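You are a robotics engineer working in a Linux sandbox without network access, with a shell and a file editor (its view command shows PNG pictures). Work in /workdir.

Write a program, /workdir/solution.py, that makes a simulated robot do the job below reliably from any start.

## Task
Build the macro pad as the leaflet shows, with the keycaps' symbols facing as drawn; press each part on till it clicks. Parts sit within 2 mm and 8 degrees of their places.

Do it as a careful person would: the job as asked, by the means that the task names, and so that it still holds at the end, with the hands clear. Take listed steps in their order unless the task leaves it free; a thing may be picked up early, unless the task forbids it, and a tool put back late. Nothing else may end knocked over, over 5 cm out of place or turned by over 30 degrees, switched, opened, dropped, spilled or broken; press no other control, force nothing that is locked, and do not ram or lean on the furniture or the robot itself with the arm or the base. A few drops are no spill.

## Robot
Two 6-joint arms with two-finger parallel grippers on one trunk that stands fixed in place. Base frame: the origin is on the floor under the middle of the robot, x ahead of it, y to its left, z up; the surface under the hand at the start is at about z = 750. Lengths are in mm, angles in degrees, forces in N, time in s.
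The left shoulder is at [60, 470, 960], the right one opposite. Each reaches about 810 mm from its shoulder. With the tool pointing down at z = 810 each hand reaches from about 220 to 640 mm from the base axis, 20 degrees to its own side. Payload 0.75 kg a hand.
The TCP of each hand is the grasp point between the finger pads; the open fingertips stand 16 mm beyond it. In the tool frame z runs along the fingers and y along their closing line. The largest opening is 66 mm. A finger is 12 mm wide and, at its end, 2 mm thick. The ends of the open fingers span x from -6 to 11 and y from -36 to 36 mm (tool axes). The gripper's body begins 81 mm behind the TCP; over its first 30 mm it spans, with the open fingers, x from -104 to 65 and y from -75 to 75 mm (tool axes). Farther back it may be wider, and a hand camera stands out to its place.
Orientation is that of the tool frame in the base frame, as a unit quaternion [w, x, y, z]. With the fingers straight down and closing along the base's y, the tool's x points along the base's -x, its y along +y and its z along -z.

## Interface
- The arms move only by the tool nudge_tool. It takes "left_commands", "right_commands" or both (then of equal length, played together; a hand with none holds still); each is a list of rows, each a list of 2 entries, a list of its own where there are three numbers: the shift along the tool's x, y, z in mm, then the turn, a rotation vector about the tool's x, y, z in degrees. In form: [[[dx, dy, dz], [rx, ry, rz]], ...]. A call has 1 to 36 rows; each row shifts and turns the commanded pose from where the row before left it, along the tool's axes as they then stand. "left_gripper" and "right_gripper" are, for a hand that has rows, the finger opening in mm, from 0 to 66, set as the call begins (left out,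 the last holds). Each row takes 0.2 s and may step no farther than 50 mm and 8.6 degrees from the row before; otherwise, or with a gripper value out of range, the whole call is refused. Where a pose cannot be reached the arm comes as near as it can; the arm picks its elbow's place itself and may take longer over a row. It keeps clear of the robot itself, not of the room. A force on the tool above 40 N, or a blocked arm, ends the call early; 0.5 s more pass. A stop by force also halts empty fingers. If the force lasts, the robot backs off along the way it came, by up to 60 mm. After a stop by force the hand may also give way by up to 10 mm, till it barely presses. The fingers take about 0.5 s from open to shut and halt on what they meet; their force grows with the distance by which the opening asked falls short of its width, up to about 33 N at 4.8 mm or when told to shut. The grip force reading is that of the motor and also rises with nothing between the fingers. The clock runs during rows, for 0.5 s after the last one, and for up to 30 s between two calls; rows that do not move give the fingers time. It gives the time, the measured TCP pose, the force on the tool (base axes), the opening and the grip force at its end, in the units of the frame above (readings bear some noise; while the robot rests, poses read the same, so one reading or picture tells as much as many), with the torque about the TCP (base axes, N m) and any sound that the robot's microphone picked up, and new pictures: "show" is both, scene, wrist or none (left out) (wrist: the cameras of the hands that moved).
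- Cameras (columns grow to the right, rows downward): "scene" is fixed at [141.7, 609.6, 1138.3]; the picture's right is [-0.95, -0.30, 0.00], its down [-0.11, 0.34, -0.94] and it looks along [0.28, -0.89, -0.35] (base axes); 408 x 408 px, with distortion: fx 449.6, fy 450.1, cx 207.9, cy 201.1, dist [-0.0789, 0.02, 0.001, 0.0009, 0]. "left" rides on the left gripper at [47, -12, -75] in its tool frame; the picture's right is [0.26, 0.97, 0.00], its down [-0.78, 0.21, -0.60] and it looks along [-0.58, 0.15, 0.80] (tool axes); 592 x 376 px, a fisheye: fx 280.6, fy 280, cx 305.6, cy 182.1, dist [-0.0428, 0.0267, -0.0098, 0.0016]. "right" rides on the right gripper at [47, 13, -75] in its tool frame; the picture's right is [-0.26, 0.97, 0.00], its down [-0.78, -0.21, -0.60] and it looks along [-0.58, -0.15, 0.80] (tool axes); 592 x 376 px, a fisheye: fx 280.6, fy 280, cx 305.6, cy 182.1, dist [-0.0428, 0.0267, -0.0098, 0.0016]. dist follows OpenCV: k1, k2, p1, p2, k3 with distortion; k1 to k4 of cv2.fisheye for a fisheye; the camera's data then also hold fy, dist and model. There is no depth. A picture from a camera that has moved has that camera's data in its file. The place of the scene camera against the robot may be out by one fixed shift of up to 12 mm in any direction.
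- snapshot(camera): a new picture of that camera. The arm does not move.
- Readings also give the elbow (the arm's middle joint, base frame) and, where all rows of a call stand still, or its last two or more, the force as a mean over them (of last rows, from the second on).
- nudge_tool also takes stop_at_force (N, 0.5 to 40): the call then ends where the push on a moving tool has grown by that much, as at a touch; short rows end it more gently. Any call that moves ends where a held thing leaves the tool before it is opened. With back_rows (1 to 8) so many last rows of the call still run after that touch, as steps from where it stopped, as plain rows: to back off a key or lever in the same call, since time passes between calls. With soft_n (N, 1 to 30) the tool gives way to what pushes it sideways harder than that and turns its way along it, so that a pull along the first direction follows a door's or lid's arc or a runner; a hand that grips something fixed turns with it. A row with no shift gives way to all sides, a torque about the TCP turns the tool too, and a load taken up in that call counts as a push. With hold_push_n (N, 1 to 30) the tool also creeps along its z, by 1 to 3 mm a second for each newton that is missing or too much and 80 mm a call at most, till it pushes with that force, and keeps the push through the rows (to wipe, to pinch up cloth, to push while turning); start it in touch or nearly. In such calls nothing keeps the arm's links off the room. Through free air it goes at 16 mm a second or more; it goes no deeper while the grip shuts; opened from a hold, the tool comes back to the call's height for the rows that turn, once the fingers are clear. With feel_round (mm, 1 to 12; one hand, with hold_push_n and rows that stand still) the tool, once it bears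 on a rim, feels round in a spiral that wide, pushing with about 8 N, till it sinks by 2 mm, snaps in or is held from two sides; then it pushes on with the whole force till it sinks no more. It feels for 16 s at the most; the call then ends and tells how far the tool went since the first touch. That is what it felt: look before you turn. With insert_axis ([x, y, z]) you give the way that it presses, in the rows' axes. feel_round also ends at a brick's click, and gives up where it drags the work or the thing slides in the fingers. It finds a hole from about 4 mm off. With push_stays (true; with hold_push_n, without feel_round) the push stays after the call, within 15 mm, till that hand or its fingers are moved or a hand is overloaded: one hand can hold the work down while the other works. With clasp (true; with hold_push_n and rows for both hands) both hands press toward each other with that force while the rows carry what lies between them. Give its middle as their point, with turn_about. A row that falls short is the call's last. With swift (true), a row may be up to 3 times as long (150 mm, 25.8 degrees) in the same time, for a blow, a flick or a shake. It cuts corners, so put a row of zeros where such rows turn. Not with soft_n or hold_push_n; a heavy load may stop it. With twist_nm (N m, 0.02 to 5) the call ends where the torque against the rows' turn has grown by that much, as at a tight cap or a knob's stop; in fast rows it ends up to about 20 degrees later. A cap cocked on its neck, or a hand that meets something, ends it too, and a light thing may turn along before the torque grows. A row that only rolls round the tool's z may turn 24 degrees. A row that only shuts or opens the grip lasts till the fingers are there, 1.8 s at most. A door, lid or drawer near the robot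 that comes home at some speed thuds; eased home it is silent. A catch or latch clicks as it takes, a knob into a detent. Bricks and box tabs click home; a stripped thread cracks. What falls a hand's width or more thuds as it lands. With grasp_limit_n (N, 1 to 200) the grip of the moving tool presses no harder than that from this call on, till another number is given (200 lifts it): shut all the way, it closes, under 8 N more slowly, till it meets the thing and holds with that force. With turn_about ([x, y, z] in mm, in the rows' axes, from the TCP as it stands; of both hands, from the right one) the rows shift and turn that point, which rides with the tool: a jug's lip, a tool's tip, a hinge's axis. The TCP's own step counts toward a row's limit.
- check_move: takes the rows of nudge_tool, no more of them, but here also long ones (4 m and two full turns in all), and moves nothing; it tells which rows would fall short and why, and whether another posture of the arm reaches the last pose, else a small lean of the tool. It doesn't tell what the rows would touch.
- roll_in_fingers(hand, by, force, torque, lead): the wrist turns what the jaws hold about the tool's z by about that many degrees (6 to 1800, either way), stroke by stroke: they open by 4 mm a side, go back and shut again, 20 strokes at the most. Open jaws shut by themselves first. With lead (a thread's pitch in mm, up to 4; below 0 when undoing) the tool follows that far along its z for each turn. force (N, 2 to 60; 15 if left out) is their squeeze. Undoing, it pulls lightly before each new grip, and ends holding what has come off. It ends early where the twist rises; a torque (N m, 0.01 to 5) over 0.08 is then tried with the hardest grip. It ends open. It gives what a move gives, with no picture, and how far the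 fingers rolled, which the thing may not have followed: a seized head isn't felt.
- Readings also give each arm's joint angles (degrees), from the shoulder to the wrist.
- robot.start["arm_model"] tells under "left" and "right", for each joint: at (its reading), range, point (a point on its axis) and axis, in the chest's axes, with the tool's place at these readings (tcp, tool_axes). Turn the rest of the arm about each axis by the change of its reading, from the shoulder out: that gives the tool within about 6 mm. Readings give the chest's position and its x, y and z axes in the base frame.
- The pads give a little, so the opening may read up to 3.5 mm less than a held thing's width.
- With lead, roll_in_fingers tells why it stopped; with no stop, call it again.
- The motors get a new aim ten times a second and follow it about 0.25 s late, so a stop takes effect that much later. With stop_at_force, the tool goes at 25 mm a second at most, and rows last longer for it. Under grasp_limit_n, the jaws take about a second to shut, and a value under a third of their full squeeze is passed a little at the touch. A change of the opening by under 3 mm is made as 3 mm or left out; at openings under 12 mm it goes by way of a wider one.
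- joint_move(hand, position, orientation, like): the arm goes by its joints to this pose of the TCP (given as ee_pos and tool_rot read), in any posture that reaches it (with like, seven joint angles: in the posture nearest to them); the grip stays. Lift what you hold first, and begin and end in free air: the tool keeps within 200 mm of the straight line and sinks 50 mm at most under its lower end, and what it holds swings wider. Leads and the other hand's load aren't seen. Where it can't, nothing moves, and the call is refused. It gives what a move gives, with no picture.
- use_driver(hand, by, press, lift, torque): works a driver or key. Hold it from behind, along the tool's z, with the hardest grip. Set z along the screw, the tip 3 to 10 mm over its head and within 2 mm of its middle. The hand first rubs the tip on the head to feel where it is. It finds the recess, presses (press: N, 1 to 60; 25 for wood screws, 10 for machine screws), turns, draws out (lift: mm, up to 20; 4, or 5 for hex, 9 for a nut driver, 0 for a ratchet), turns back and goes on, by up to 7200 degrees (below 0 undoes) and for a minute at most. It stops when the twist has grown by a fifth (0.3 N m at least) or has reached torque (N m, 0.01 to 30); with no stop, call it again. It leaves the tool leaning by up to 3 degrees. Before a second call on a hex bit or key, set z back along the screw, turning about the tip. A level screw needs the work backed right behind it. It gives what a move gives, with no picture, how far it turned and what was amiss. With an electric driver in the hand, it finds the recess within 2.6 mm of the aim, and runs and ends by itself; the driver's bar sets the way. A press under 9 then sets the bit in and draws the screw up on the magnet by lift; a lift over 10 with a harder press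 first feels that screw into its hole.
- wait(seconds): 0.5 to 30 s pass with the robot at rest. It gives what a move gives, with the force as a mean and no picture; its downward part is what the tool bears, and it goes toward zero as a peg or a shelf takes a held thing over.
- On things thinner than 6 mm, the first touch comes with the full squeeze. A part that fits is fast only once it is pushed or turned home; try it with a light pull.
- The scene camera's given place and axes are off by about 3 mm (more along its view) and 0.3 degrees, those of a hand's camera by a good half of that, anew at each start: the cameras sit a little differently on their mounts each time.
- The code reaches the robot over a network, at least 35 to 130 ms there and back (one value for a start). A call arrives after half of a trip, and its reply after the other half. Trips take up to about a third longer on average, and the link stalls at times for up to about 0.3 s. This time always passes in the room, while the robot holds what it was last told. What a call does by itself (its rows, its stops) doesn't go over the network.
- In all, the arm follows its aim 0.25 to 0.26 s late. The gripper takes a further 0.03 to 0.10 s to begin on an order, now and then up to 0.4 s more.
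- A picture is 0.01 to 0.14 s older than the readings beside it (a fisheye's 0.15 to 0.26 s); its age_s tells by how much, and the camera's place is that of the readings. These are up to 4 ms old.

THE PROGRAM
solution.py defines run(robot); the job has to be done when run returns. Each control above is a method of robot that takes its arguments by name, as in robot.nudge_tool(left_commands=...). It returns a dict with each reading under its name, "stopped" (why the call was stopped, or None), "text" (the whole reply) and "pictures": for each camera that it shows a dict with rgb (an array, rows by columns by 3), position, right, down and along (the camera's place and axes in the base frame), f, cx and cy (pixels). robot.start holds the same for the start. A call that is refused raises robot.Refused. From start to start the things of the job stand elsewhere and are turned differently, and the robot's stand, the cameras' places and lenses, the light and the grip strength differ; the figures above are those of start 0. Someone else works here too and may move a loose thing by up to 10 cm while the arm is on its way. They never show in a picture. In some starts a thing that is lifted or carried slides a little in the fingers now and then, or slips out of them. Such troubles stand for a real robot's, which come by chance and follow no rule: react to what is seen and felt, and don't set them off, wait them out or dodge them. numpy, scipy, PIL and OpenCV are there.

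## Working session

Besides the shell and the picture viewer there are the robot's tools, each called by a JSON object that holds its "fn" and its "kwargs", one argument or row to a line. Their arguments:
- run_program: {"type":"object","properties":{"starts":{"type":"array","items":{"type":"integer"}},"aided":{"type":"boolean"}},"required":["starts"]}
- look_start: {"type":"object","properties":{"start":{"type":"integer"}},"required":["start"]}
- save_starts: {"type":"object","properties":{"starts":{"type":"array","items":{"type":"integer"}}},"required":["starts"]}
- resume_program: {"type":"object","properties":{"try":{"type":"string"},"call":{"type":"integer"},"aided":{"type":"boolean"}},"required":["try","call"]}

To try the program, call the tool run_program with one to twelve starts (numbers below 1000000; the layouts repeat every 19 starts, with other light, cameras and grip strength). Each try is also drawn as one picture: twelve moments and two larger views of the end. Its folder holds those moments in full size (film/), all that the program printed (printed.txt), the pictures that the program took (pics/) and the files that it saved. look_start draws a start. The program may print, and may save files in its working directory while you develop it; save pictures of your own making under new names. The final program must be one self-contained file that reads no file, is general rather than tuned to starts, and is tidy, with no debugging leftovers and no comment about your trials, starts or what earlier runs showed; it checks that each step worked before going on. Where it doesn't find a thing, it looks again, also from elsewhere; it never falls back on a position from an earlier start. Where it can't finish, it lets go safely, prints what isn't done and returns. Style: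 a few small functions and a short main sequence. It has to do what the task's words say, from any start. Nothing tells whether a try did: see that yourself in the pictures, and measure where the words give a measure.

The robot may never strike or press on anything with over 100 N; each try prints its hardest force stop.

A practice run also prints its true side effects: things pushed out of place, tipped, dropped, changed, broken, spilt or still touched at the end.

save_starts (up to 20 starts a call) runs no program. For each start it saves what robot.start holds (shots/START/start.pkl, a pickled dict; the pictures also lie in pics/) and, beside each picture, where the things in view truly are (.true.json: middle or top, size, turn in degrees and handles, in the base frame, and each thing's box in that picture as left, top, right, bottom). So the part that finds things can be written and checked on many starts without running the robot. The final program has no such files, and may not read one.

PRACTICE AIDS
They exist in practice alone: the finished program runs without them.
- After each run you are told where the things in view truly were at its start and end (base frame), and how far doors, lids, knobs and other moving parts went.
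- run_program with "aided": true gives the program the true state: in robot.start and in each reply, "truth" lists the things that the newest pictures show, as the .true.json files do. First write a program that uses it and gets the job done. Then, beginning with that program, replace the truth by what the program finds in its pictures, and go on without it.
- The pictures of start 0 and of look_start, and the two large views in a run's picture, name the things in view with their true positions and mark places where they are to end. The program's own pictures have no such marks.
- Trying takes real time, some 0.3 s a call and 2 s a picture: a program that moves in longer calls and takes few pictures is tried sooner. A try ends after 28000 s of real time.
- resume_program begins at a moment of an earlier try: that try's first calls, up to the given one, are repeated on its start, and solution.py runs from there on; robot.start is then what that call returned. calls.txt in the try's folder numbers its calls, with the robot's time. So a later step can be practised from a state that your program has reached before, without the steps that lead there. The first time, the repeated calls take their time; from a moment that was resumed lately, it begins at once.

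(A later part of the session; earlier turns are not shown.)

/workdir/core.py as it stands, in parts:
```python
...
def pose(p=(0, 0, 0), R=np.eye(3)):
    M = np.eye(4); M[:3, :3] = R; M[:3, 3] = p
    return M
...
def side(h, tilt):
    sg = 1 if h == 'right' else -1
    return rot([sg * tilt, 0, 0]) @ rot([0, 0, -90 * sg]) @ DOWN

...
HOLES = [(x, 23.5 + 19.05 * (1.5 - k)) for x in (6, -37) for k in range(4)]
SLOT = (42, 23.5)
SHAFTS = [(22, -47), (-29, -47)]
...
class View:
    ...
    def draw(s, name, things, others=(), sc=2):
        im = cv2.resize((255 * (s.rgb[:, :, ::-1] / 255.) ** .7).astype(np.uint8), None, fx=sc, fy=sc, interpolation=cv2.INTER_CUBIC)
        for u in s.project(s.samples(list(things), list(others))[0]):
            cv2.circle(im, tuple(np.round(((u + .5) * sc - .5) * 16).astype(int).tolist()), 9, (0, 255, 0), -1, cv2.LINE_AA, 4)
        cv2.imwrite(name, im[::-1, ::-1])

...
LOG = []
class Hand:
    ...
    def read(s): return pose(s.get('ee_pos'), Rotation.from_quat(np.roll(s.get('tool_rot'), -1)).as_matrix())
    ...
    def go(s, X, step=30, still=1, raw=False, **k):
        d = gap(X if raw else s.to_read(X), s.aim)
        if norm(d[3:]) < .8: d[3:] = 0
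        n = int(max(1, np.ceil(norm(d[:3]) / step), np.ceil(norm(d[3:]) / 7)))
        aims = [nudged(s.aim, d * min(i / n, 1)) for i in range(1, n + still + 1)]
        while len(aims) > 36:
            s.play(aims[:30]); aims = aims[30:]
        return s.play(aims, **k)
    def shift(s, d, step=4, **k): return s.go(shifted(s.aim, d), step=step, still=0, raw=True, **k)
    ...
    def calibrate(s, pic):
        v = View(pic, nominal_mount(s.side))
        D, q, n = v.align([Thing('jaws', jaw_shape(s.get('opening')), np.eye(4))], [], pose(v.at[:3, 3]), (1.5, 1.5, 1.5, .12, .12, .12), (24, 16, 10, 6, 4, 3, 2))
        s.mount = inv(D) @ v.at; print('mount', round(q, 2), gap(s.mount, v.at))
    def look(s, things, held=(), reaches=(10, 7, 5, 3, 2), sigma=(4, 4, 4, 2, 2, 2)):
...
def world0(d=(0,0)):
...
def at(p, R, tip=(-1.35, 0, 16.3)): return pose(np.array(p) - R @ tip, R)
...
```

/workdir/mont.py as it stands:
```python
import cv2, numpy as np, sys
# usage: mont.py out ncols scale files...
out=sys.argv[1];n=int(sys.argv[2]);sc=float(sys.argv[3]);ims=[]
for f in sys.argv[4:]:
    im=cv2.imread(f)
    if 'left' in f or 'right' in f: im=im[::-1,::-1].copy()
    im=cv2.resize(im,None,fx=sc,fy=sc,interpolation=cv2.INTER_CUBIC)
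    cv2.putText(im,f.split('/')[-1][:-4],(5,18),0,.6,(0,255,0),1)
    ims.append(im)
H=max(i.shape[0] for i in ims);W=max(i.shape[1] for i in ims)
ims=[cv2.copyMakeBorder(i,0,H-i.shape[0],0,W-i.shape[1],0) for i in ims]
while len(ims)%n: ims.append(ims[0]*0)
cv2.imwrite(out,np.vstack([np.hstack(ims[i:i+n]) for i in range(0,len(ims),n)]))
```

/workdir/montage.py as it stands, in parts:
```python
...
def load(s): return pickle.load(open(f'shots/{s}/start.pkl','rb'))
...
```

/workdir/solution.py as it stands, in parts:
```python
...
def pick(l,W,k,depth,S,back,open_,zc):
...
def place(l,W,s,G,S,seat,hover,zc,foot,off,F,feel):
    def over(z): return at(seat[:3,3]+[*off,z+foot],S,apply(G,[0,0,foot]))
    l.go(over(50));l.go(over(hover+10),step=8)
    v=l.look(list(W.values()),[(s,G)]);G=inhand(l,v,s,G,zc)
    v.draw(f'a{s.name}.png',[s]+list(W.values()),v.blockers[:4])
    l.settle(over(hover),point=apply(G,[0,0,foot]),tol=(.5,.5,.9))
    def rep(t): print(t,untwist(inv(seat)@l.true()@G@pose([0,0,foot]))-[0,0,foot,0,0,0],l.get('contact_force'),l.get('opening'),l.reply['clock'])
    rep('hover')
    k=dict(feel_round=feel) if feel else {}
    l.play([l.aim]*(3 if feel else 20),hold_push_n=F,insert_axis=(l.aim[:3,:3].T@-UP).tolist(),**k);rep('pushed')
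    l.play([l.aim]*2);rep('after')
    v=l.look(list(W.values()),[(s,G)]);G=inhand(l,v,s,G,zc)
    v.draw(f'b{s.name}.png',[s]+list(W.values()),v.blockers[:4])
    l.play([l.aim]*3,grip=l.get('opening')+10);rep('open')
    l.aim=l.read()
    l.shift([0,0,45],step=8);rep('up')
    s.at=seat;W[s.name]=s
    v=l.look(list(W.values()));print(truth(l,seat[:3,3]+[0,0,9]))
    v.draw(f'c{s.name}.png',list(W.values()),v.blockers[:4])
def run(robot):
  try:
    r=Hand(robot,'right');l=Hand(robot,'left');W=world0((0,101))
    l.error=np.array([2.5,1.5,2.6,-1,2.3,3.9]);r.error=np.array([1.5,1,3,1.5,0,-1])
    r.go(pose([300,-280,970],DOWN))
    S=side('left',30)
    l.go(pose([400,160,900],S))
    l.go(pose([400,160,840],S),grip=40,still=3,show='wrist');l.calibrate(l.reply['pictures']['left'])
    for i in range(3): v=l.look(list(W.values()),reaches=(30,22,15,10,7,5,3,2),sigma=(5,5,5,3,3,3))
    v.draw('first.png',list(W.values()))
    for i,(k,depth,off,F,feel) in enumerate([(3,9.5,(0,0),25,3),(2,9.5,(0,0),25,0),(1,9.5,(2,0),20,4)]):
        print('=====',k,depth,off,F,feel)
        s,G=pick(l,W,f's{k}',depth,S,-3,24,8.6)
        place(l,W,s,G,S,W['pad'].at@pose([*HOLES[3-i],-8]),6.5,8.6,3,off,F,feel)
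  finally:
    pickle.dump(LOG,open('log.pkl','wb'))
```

{"fn": "run_program", "kwargs": {
  "starts": [7],
  "aided": true
}}

```text
start 7: the program ran to its end; ended at 119 s after 109 calls; force stops 0; side effects: none; picture: runs/022_start7/film.png
truly, at the start (base frame, mm): key switch middle [435.0, 226.0, 768.0], turned -90.0 degrees; key switch middle [435.0, 191.0, 768.0], turned -90.0 degrees; key switch middle [435.0, 156.0, 768.0], turned -90.0 degrees; key switch middle [435.0, 121.0, 768.0], turned -90.0 degrees; key switch middle [375.0, 226.0, 768.0], turned -90.0 degrees; key switch middle [375.0, 191.0, 768.0], turned -90.0 degrees; key switch middle [375.0, 156.0, 768.0], turned -90.0 degrees; key switch middle [375.0, 121.0, 768.0], turned -90.0 degrees; red keycap middle [387.0, -201.0, 764.0], turned -90.0 degrees; orange keycap middle [447.0, -103.0, 764.0], turned -90.0 degrees; yellow keycap middle [327.0, -152.0, 764.0], turned -90.0 degrees; green keycap middle [447.0, -201.0, 764.0], turned -90.0 degrees; teal keycap middle [447.0, -152.0, 764.0], turned -90.0 degrees; blue keycap middle [327.0, -103.0, 764.0], turned -90.0 degrees; purple keycap middle [387.0, -152.0, 764.0], turned -90.0 degrees; white keycap middle [387.0, -103.0, 764.0], turned -90.0 degrees
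truly, at the end (base frame, mm): key switch middle [433.0, 226.0, 768.0], turned -90.0 degrees; key switch middle [401.0, 43.0, 777.0], turned -90.0 degrees; key switch middle [401.0, 23.0, 777.0], turned -90.0 degrees; key switch middle [401.0, 4.0, 777.0], turned -90.0 degrees; key switch middle [374.0, 225.0, 768.0], turned -90.0 degrees; key switch middle [374.0, 190.0, 768.0], turned -90.0 degrees; key switch middle [374.0, 155.0, 768.0], turned -90.0 degrees; key switch middle [374.0, 120.0, 768.0], turned -90.0 degrees; red keycap middle [387.0, -201.0, 764.0], turned -90.0 degrees; orange keycap middle [447.0, -103.0, 764.0], turned -90.0 degrees; yellow keycap middle [327.0, -152.0, 764.0], turned -90.0 degrees; green keycap middle [447.0, -201.0, 764.0], turned -90.0 degrees; teal keycap middle [447.0, -152.0, 764.0], turned -90.0 degrees; blue keycap middle [327.0, -103.0, 764.0], turned -90.0 degrees; purple keycap middle [387.0, -152.0, 764.0], turned -90.0 degrees; white keycap middle [387.0, -103.0, 764.0], turned -90.0 degrees
  settle 3 [[-3.0, 2.2, -18.4], [-2.2, 1.7, -7.5]] [[-2.2, 1.7, -7.5], [-1.0, 0.9, -2.3], [-0.1, -0.1, -0.7]]
hover [ 0.06  0.06  7.2  -5.6  -2.29  0.47] [1.2, -1.0, 3.2] 12.9 65.0
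   TEXT heard: snap
pushed [ 1.75 -2.07  0.1  -6.78 -2.26  0.47] [-12.0, 17.7, 26.6] 13.1 69.7
after [ 1.95 -2.32  0.11 -6.91 -2.24  0.55] [-12.4, 16.5, 28.0] 13.1 70.7
  look 0.86 453 [-4.17 -0.67 -2.25  0.93 -1.47 -2.68]
  inhand 1.0 59 [400.93  24.83 768.14  -0.65   0.17   0.4 ] truth ('key switch', [401.0, 24.0, 777.0], -90.0, 1, [768.0, 786.0])
open [ 3.21 -1.38 -0.45 -0.87 -0.46  1.15] [-8.1, 10.1, 20.8] 23.7 72.3
up [-4.62  5.72  7.9   1.88  1.17  0.67] [2.8, -3.1, -6.0] 23.0 74.2
  look 0.87 609 [-3.12 -0.53 -2.29  1.01 -1.29 -2.71]
('key switch', [401.0, 24.0, 777.0], -90.0, 0, [768.0, 786.0])
===== 1 9.5 (2, 0) 20 4
  look 0.83 392 [-2.   -1.16 -2.13  1.32 -0.65 -2.96]
  settle 7 [[2.6, -3.8, 0.2], [2.7, -3.6, 0.7]] [[1.7, -1.2, 0.5], [1.5, -1.3, 0.5], [-0.1, 0.0, -0.4]]
tip [ 0.15 -2.96  9.98]
opening 13.8 33.1
  look 0.84 253 [-2.16 -1.21 -2.36  1.16 -0.59 -3.  ]
  inhand 0.9 63 [434.8  191.81 759.     2.05  -1.77  -0.05] truth ('key switch', [433.0, 190.0, 769.0], -90.0, 0, [760.0, 778.0])
  look 0.85 665 [-2.75 -0.43 -2.24  0.94 -1.25 -2.83]
  inhand 0.89 63 [397.65  44.97 773.41   1.01  -2.51  -0.15] truth ('key switch', [396.0, 43.0, 782.0], -90.0, 2, [773.0, 791.0])
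  settle 21 [[5.5, -0.9, 0.9], [5.4, -0.9, 0.9]] [[0.4, -1.0, 1.4], [0.4, -1.0, 1.4], [0.4, -1.0, 1.4]]
hover [ 1.66  0.98  5.16  1.8  -1.85 -0.43] [-8.0, 6.1, 1.6] 13.8 109.2
STOPPED stopped in row 3 (left hand): it sank and bears again, or is held from two sides; the commanded pose is now the measured one
   TEXT the left tool went since the first touch: [0.0, 0.2, -1.2]
   TEXT heard: snap
   TEXT stopped in row 3 (left hand): it sank and bears again, or is held from two sides; the commanded pose is now the measured one
pushed [ 0.96 -0.41  0.94  0.43 -1.95 -0.95] [-0.1, -0.4, 1.1] 13.8 114.4
after [ 0.94 -0.27  1.04  0.53 -1.89 -1.06] [0.9, -0.9, 0.9] 13.8 115.5
  look 0.87 657 [-3.28 -0.07 -2.68  0.76 -1.27 -2.66]
  inhand 0.9 62 [401.34  44.5  768.61   1.62  -0.97   0.23] truth ('key switch', [401.0, 43.0, 777.0], -90.0, 0, [768.0, 786.0])
open [ 1.54  1.65  0.9   1.8  -1.07  0.51] [-1.5, 1.4, -0.3] 23.7 117.1
up [-1.91  3.96 32.27  2.66 -0.12  0.4 ] [1.0, -1.7, -6.4] 23.7 118.9
  look 0.88 728 [-2.76  0.36 -2.8   0.99 -1.4  -2.66]
('key switch', [401.0, 43.0, 777.0], -90.0, 0, [768.0, 786.0])
```

```bash
cd /workdir && head -32 runs/022_start7/printed.txt | cut -c1-230
```

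```text
mount 0.9 [-2.6   0.58  1.07  0.04  0.01 -0.03]
  look 0.88 539 [-3.14 -0.92 -2.18  1.42 -1.04 -2.67]
  look 0.88 538 [-3.24 -0.93 -2.24  1.44 -1.06 -2.67]
  look 0.88 538 [-3.17 -0.97 -2.29  1.48 -0.99 -2.69]
===== 3 9.5 (0, 0) 25 3
  look 0.87 708 [-3.69 -1.29 -2.37  1.45 -0.82 -2.79]
  settle 4 [[1.6, -1.9, -14.5], [0.8, 0.1, -6.4]] [[0.4, 0.4, -2.6], [0.2, 0.3, -1.0], [-0.3, 0.9, -0.2]]
tip [ 0.27 -3.86  9.73]
opening 12.9 33.0
  look 0.86 486 [-3.7  -1.35 -2.51  1.2  -0.98 -2.8 ]
  inhand 0.83 58 [435.77 121.2  759.37   1.2    1.56   0.02] truth ('key switch', [436.0, 120.0, 768.0], -90.0, 2, [759.0, 778.0])
  look 0.97 351 [-3.57 -0.86 -2.25  1.17 -1.47 -2.59]
  inhand 0.87 60 [401.66   3.44 786.68  -8.61  -1.18  -0.58] truth ('key switch', [401.0, 4.0, 795.0], -90.0, 11, [784.0, 805.0])
  settle 18 [[-0.6, 2.0, -12.3], [-2.1, 1.3, -7.0]] [[0.1, -0.4, 1.2], [0.2, -0.3, 1.1], [0.4, -0.4, 0.8]]
hover [-0.43  0.4   5.72 -8.24 -0.81 -0.32] [-4.7, 5.0, 0.0] 12.9 37.3
STOPPED stopped in row 3 (left hand): it sank and bears again, or is held from two sides; the commanded pose is now the measured one
   TEXT the left tool went since the first touch: [0.2, -0.7, -3.9]
   TEXT heard: snap
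   TEXT stopped in row 3 (left hand): it sank and bears again, or is held from two sides; the commanded pose is now the measured one
pushed [ 0.71 -2.12  0.1  -9.34 -0.92 -2.44] [-1.4, 2.7, 2.0] 13.1 42.0
after [ 0.71 -2.12  0.1  -9.34 -0.92 -2.44] [-0.2, 0.8, 0.8] 13.1 43.0
  look 0.92 312 [-3.98 -0.54 -2.44  1.19 -1.51 -2.53]
  inhand 0.93 60 [400.97   5.66 768.55  -0.75   0.39  -0.27] truth ('key switch', [401.0, 5.0, 777.0], -91.0, 1, [768.0, 786.0])
open [-0.08  0.57  0.23 -0.5   0.32 -0.17] [-1.0, 0.9, -0.1] 23.0 44.5
up [-2.51  2.93 31.8   0.46  1.21 -0.14] [2.0, -1.7, -6.8] 23.0 46.3
  look 0.97 514 [-3.51 -0.11 -3.09  1.14 -1.47 -2.43]
('key switch', [401.0, 5.0, 777.0], -91.0, 0, [768.0, 786.0])
===== 2 9.5 (0, 0) 25 0
  look 0.85 490 [-3.54 -1.07 -2.27  1.41 -0.83 -2.84]
  settle 4 [[-0.7, 3.9, -22.2], [-0.2, 3.6, -9.1]] [[0.2, 0.8, -2.8], [0.2, 0.5, -1.7], [0.1, -0.1, -0.5]]
tip [-0.14 -2.92  9.98]
opening 12.9 32.9
```

```bash
cd /workdir && python - <<'EOF'
s=open('solution.py').read()
a=s.index('def run(robot)')
s=s[:a].replace("    l.aim=l.read()\n","")+'''def run(robot):
  try:
    st=pickle.load(open('/workdir/shots/7/start.pkl','rb'))
    r=Hand(robot,'right',st);l=Hand(robot,'left',st);W=world0((0,101))
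    for i in range(3): W[f's{3-i}'].at=W['pad'].at@pose([*HOLES[3-i],-7.9])
    l.shift([0,0,100],step=30);l.shift([-50,250,50],step=30);r.reply=l.reply
    r.error=np.array([1.5,1,3,1.5,0,-1])
    S=side('right',30)
    r.go(pose([400,-150,900],S))
    r.go(pose([400,-150,840],S),grip=40,still=3,show='wrist');r.calibrate(r.reply['pictures']['right'])
    for i in range(3): v=r.look(list(W.values()),reaches=(30,22,15,10,7,5,3,2),sigma=(5,5,5,3,3,3))
    v.draw('first.png',list(W.values()))
    P=W['pad'].at
    for k,depth,back,op,zc,seat,hover,off,F,feel in [('green',2,3,27,5,P@pose([*HOLES[3],6]),6,(0,0),25,3),('yellow',2,3,27,5,P@pose([*HOLES[2],6]),6,(1.5,0),25,3),
            ('display',-4,3,25,-2,P@pose([*SLOT,9]),9,(0,0),25,3),('gold',7,3,29,9,P@pose([*SHAFTS[0],3]),13,(0,0),25,3),('silver',7,3,39,9,P@pose([*SHAFTS[1],3]),13,(1.5,0),25,3)]:
        print('=====',k,depth,off,F,feel)
        s,G=pick(r,W,k,depth,S,back,op,zc)
        place(r,W,s,G,S,seat,hover,zc,0 if k!='display' else -14,off,F,feel)
  finally:
    pickle.dump(LOG,open('log.pkl','wb'))
'''
open('solution.py','w').write(s)
EOF
```

```text
(no output)
```

{"fn": "resume_program", "kwargs": {
  "try": "022_start7",
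  "call": 109,
  "aided": true
}}

```text
start 7: the program ran to its end; ended at 440 s after 252 calls; force stops 0; side effects: none; picture: runs/023_start7/film.png
truly, at the start (base frame, mm): key switch middle [435.0, 226.0, 768.0], turned -90.0 degrees; key switch middle [435.0, 191.0, 768.0], turned -90.0 degrees; key switch middle [435.0, 156.0, 768.0], turned -90.0 degrees; key switch middle [435.0, 121.0, 768.0], turned -90.0 degrees; key switch middle [375.0, 226.0, 768.0], turned -90.0 degrees; key switch middle [375.0, 191.0, 768.0], turned -90.0 degrees; key switch middle [375.0, 156.0, 768.0], turned -90.0 degrees; key switch middle [375.0, 121.0, 768.0], turned -90.0 degrees; red keycap middle [387.0, -201.0, 764.0], turned -90.0 degrees; orange keycap middle [447.0, -103.0, 764.0], turned -90.0 degrees; yellow keycap middle [327.0, -152.0, 764.0], turned -90.0 degrees; green keycap middle [447.0, -201.0, 764.0], turned -90.0 degrees; teal keycap middle [447.0, -152.0, 764.0], turned -90.0 degrees; blue keycap middle [327.0, -103.0, 764.0], turned -90.0 degrees; purple keycap middle [387.0, -152.0, 764.0], turned -90.0 degrees; white keycap middle [387.0, -103.0, 764.0], turned -90.0 degrees
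truly, at the end (base frame, mm): key switch middle [434.0, 226.0, 768.0], turned -90.0 degrees; key switch middle [401.0, 43.0, 777.0], turned -90.0 degrees; key switch middle [401.0, 24.0, 777.0], turned -90.0 degrees; key switch middle [401.0, 5.0, 777.0], turned -91.0 degrees; key switch middle [374.0, 226.0, 768.0], turned -90.0 degrees; key switch middle [374.0, 191.0, 768.0], turned -90.0 degrees; key switch middle [374.0, 156.0, 768.0], turned -90.0 degrees; key switch middle [374.0, 121.0, 768.0], turned -90.0 degrees; red keycap middle [388.0, -200.0, 764.0], turned -90.0 degrees; orange keycap middle [447.0, -102.0, 764.0], turned -90.0 degrees; yellow keycap middle [401.0, 24.0, 787.0], turned -88.0 degrees; green keycap middle [401.0, 5.0, 787.0], turned -88.0 degrees; teal keycap middle [448.0, -151.0, 764.0], turned -90.0 degrees; blue keycap middle [327.0, -103.0, 764.0], turned -90.0 degrees; purple keycap middle [388.0, -151.0, 764.0], turned -90.0 degrees; white keycap middle [387.0, -102.0, 764.0], turned -90.0 degrees
3.0 mm and 0.0 degrees)
   TEXT right hand out of reach, approached as far as the arm can: row 2 (row 2: joint 2 at its end (1 is at the shoulder); short by 5.0 mm and 0.0 degrees)
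   TEXT right hand out of reach, approached as far as the arm can: row 1 (row 1: joint 2 at its end (1 is at the shoulder); short by 4.0 mm and 0.0 degrees)
   TEXT right hand out of reach, approached as far as the arm can: row 1 (row 1: joint 2 at its end (1 is at the shoulder); short by 3.0 mm and 0.0 degrees)
   TEXT right hand out of reach, approached as far as the arm can: row 1 (row 1: joint 2 at its end (1 is at the shoulder); short by 3.0 mm and 0.0 degrees)
   TEXT right hand out of reach, approached as far as the arm can: row 1 (row 1: joint 2 at its end (1 is at the shoulder); short by 3.0 mm and 0.0 degrees)
   TEXT right hand out of reach, approached as far as the arm can: row 2 (row 2: joint 2 at its end (1 is at the shoulder); short by 4.0 mm and 0.0 degrees)
   TEXT right hand out of reach, approached as far as the arm can: row 1 (row 1: joint 2 at its end (1 is at the shoulder); short by 3.0 mm and 0.0 degrees)
  settle 21 [[-13.0, 39.3, -42.7], [-12.0, 39.8, -34.4]] [[3.7, 24.7, -11.0], [4.5, 25.2, -6.3], [5.0, 22.7, -9.3]]
tip [ -4.93 -20.7   12.33]
opening 0.0 26.3
  look 0.95 119 [-0.21  3.02  7.82  1.99 -0.92  2.74]
  inhand 0.14 65 [306.59 215.1  758.97  -1.06  -0.54   0.17] truth ('key switch', [374.0, 226.0, 768.0], -90.0, 0, [759.0, 777.0])
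  look 0 0 [-0.21  3.02  7.82  1.99 -0.92  2.74]
  inhand 0.22 69 [ 364.3  -540.18 1025.67    0.88   -8.69   -0.11] truth ('red keycap', [388.0, -200.0, 764.0], -90.0, 0, [758.0, 769.0])
  settle 21 [[3.0, 504.2, -233.8], [-7.9, 144.5, -116.0]] [[0.1, -0.7, 1.1], [0.2, -0.7, 1.1], [0.2, -0.6, 1.2]]
hover [ 0.91  0.24 11.69 -0.19 -8.62  0.48] [1.3, 1.7, -2.4] 0.0 416.1
   TEXT the right tool went since the first touch: [-0.2, -0.4, -0.2]
pushed [ 3.02  1.71 -7.67  1.6  -9.4  -1.32] [3.0, 4.9, 8.7] 0.0 435.0
after [ 2.92  1.44 -7.75  1.45 -9.4  -1.31] [2.7, 4.5, 8.4] 0.0 436.0
  look 0.57 234 [ 2.03  6.59  3.64  0.17 -2.29  2.07]
  inhand 0.03 69 [372.56 -31.89 766.06  -0.49 -11.79  -1.88] truth ('key switch', [401.0, 5.0, 777.0], -91.0, 0, [768.0, 786.0])
open [  9.33   2.51 -12.39  -0.44 -11.67  -2.52] [2.5, 3.7, 8.4] 9.7 437.7
up [ -2.66  -9.08   9.58  -2.74 -10.64  -0.31] [5.2, 6.4, -5.9] 9.9 439.5
  look 0.51 286 [ 0.14  3.48  1.69  0.15 -4.17  2.15]
('green keycap', [401.0, 5.0, 787.0], -88.0, 0, [782.0, 793.0])
```

```bash
cd /workdir && grep -v "out of reach" runs/023_start7/printed.txt | cut -c1-220 | head -75
```

```text
mount 0.98 [-1.09  0.46  1.42  0.02  0.06 -0.1 ]
  look 0.92 383 [ 1.63  0.75  3.11  1.52 -2.51  1.84]
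  look 0.91 383 [ 1.62  0.72  3.08  1.52 -2.5   1.84]
  look 0.92 383 [ 1.58  0.78  3.04  1.48 -2.5   1.85]
===== green 2 (0, 0) 25 3
  look 0.93 399 [ 1.95  0.49  2.18  0.63 -2.42  1.83]
  settle 21 [[-2.1, 0.4, -16.8], [-1.3, -0.6, -7.6]] [[0.5, 0.1, 0.7], [0.5, 0.1, 0.7], [0.5, 0.2, 0.7]]
tip [-0.47  2.72  1.28]
opening 16.6 32.7
  look 0.94 290 [ 2.06  0.32  1.87  0.69 -2.42  1.83]
  inhand 0.97 64 [ 445.89 -200.31  756.45   -1.03    0.38   -0.  ] truth ('green keycap', [446.0, -201.0, 764.0], -90.0, 4, [758.0, 771.0])
  look 0.73 668 [ 0.95  2.97  5.12  1.61 -2.05  2.15]
  inhand 0.91 64 [398.69   9.09 802.66   0.23   3.18   0.43] truth ('green keycap', [399.0, 8.0, 811.0], -89.0, 4, [805.0, 817.0])
  settle 14 [[2.3, -3.2, -14.9], [0.1, -2.1, -6.2]] [[-0.2, 0.8, 1.4], [0.1, 0.8, 1.2], [0.0, 0.5, 0.8]]
hover [ 0.01 -0.47  5.23 -0.17  3.55 -0.06] [-5.7, -4.9, 0.6] 16.6 170.8
STOPPED stopped in row 3 (right hand): it sank and bears again, or is held from two sides; the commanded pose is now the measured one
   TEXT the right tool went since the first touch: [-1.0, -1.3, -2.2]
   TEXT heard: snap
   TEXT stopped in row 3 (right hand): it sank and bears again, or is held from two sides; the commanded pose is now the measured one
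pushed [-1.52  0.   -3.38  2.25  1.91  3.1 ] [-5.0, -4.4, -0.1] 16.6 182.0
after [-1.64  0.07 -3.29  2.15  2.01  3.04] [-4.6, -4.6, -0.3] 16.6 183.0
  look 0.87 741 [ 2.14  3.5   4.76  1.35 -1.98  1.99]
  inhand 0.82 62 [400.82   6.35 778.39   0.07  -1.26   3.  ] truth ('green keycap', [400.0, 4.0, 787.0], -86.0, 1, [781.0, 793.0])
open [-0.49  0.78 -3.1   0.25 -1.28  3.08] [0.2, 0.9, -0.4] 26.5 184.9
up [-3.58 -3.2  27.91 -0.95 -0.68  3.24] [0.3, 1.3, -6.4] 26.5 186.7
  look 0.86 780 [ 2.11  3.7   4.77  1.35 -1.92  2.  ]
('green keycap', [400.0, 4.0, 787.0], -87.0, 0, [782.0, 793.0])
===== yellow 2 (1.5, 0) 25 3
  look 0.4 342 [ 2.67  2.53  3.33  1.97 -1.67  2.56]
  settle 21 [[-3.2, -0.7, -19.3], [-2.8, -2.0, -7.1]] [[-0.9, -0.2, -0.6], [-0.9, -0.2, -0.6], [-0.9, -0.3, -0.6]]
tip [0.89 3.33 2.63]
opening 16.6 32.6
  look 0.46 183 [ 0.59  4.16  4.57 -1.17 -1.67  0.16]
  inhand 0.65 85 [ 323.4  -148.46  759.44    1.48   -3.25   -2.33] truth ('yellow keycap', [325.0, -151.0, 764.0], -90.0, 2, [758.0, 770.0])
  look 0.89 624 [ 2.08  3.2   5.37  1.28 -2.09  1.97]
  inhand 0.69 85 [406.58  24.47 805.9    6.78  -5.05   1.77] truth ('yellow keycap', [405.0, 23.0, 813.0], -88.0, 3, [807.0, 819.0])
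  settle 19 [[-4.1, 0.5, -18.1], [-2.5, -0.0, -7.8]] [[-0.1, -1.1, -1.5], [-0.1, -1.0, -1.4], [-0.3, -0.3, -0.4]]
hover [ 1.8   0.32  6.37  6.53 -4.91  2.22] [-1.7, -0.3, 2.0] 16.6 233.3
STOPPED stopped in row 3 (right hand): it sank and bears again, or is held from two sides; the commanded pose is now the measured one
   TEXT the right tool went since the first touch: [0.0, 0.1, -2.5]
   TEXT heard: snap
   TEXT stopped in row 3 (right hand): it sank and bears again, or is held from two sides; the commanded pose is now the measured one
pushed [ 1.26  0.89 -2.    7.79 -4.85  2.38] [-5.4, -4.9, -0.8] 16.3 239.2
after [ 1.36  0.89 -2.    7.79 -4.85  2.38] [-4.8, -4.9, 0.5] 16.3 240.2
  look 0.87 672 [ 1.09  2.33  4.9   1.33 -2.43  2.12]
  inhand 0.56 72 [401.12  25.69 781.29   9.74  -0.98   1.96] truth ('yellow keycap', [401.0, 24.0, 787.0], -88.0, 2, [781.0, 793.0])
open [ 1.31  1.26 -0.19  9.93 -1.27  1.81] [-0.2, -0.1, -1.2] 26.5 241.9
up [-2.19 -2.11 31.29  8.89 -0.44  1.65] [4.0, 4.3, -6.1] 26.5 243.7
  look 0.84 739 [ 0.97  2.46  5.17  1.49 -2.33  2.17]
('yellow keycap', [401.0, 24.0, 787.0], -87.0, 0, [782.0, 793.0])
===== display -4 (0, 0) 25 3
  look 0.8 510 [ 0.87  2.95  2.94  2.35 -2.33  2.41]
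  settle 4 [[-3.1, -1.5, -18.3], [-2.6, -1.3, -7.6]] [[-0.7, -1.2, -4.0], [-0.2, -0.4, -1.5], [0.1, 0.1, -0.0]]
tip [-0.13  2.88 -3.99]
opening 15.6 33.2
  look 0.96 240 [ 0.57  2.97  5.65  1.59 -1.38  2.34]
  inhand 0.75 209 [295.49  31.38 776.4   -4.81   1.73   0.74] truth ('yellow keycap', [401.0, 24.0, 787.0], -87.0, 0, [782.0, 793.0])
  look 0.89 399 [ 0.18  2.33  5.8   1.64 -2.29  2.33]
  inhand 0.8 210 [439.29  34.67 810.54  -6.66   0.58   0.5 ] truth ('yellow keycap', [401.0, 24.0, 787.0], -87.0, 0, [782.0, 793.0])
  settle 4 [[-2.2, 1.5, -16.8], [-1.4, 0.9, -6.2]] [[-1.4, -0.7, -4.2], [0.1, -0.5, -2.0], [0.1, -0.4, -0.7]]
hover [-0.15  0.45  9.73 -6.64  0.61  0.42] [0.2, 0.2, 3.9] 15.6 262.6
STOPPED stopped in row 3 (right hand): it sank and bears again, or is held from two sides; the commanded pose is now the measured one
   TEXT the right tool went since the first touch: [-0.8, -2.8, -9.0]
   TEXT heard: snap
   TEXT stopped in row 3 (right hand): it sank and bears again, or is held from two sides; the commanded pose is now the measured one
pushed [-0.45  1.03 -0.27 -3.34  0.1  -1.8 ] [-7.0, -6.7, -1.3] 15.9 275.0
after [-0.46  0.92 -0.27 -3.36  0.12 -1.87] [1.3, 2.3, -1.0] 15.9 276.0
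  look 0.83 398 [ 0.86  2.15  5.59  1.62 -2.36  2.32]
  inhand 0.64 238 [437.07  35.17 786.72  -5.36  -0.1   -2.31] truth ('yellow keycap', [401.0, 24.0, 787.0], -88.0, 0, [782.0, 793.0])
open [ 0.15 -0.5   2.08 -5.26 -0.05 -2.2 ] [-2.1, -3.0, 0.8] 25.8 277.5
up [-2.97 -3.29 32.35 -6.04  0.5  -2.1 ] [2.4, 3.4, -5.2] 25.8 279.3
  look 0.68 651 [ 0.5   2.55  5.47  1.13 -2.24  2.39]
('yellow keycap', [401.0, 24.0, 787.0], -88.0, 0, [782.0, 793.0])
===== gold 7 (0, 0) 25 3
  look 0.8 217 [ 0.39  2.51  5.36  3.85 -0.99  2.78]
```

```bash
cd /workdir/runs/023_start7 && python ../../mont.py ../../v/m.png 2 0.8 agreen.png bgreen.png adisplay.png bdisplay.png cdisplay.png cyellow.png
```

```text
(no output)
```

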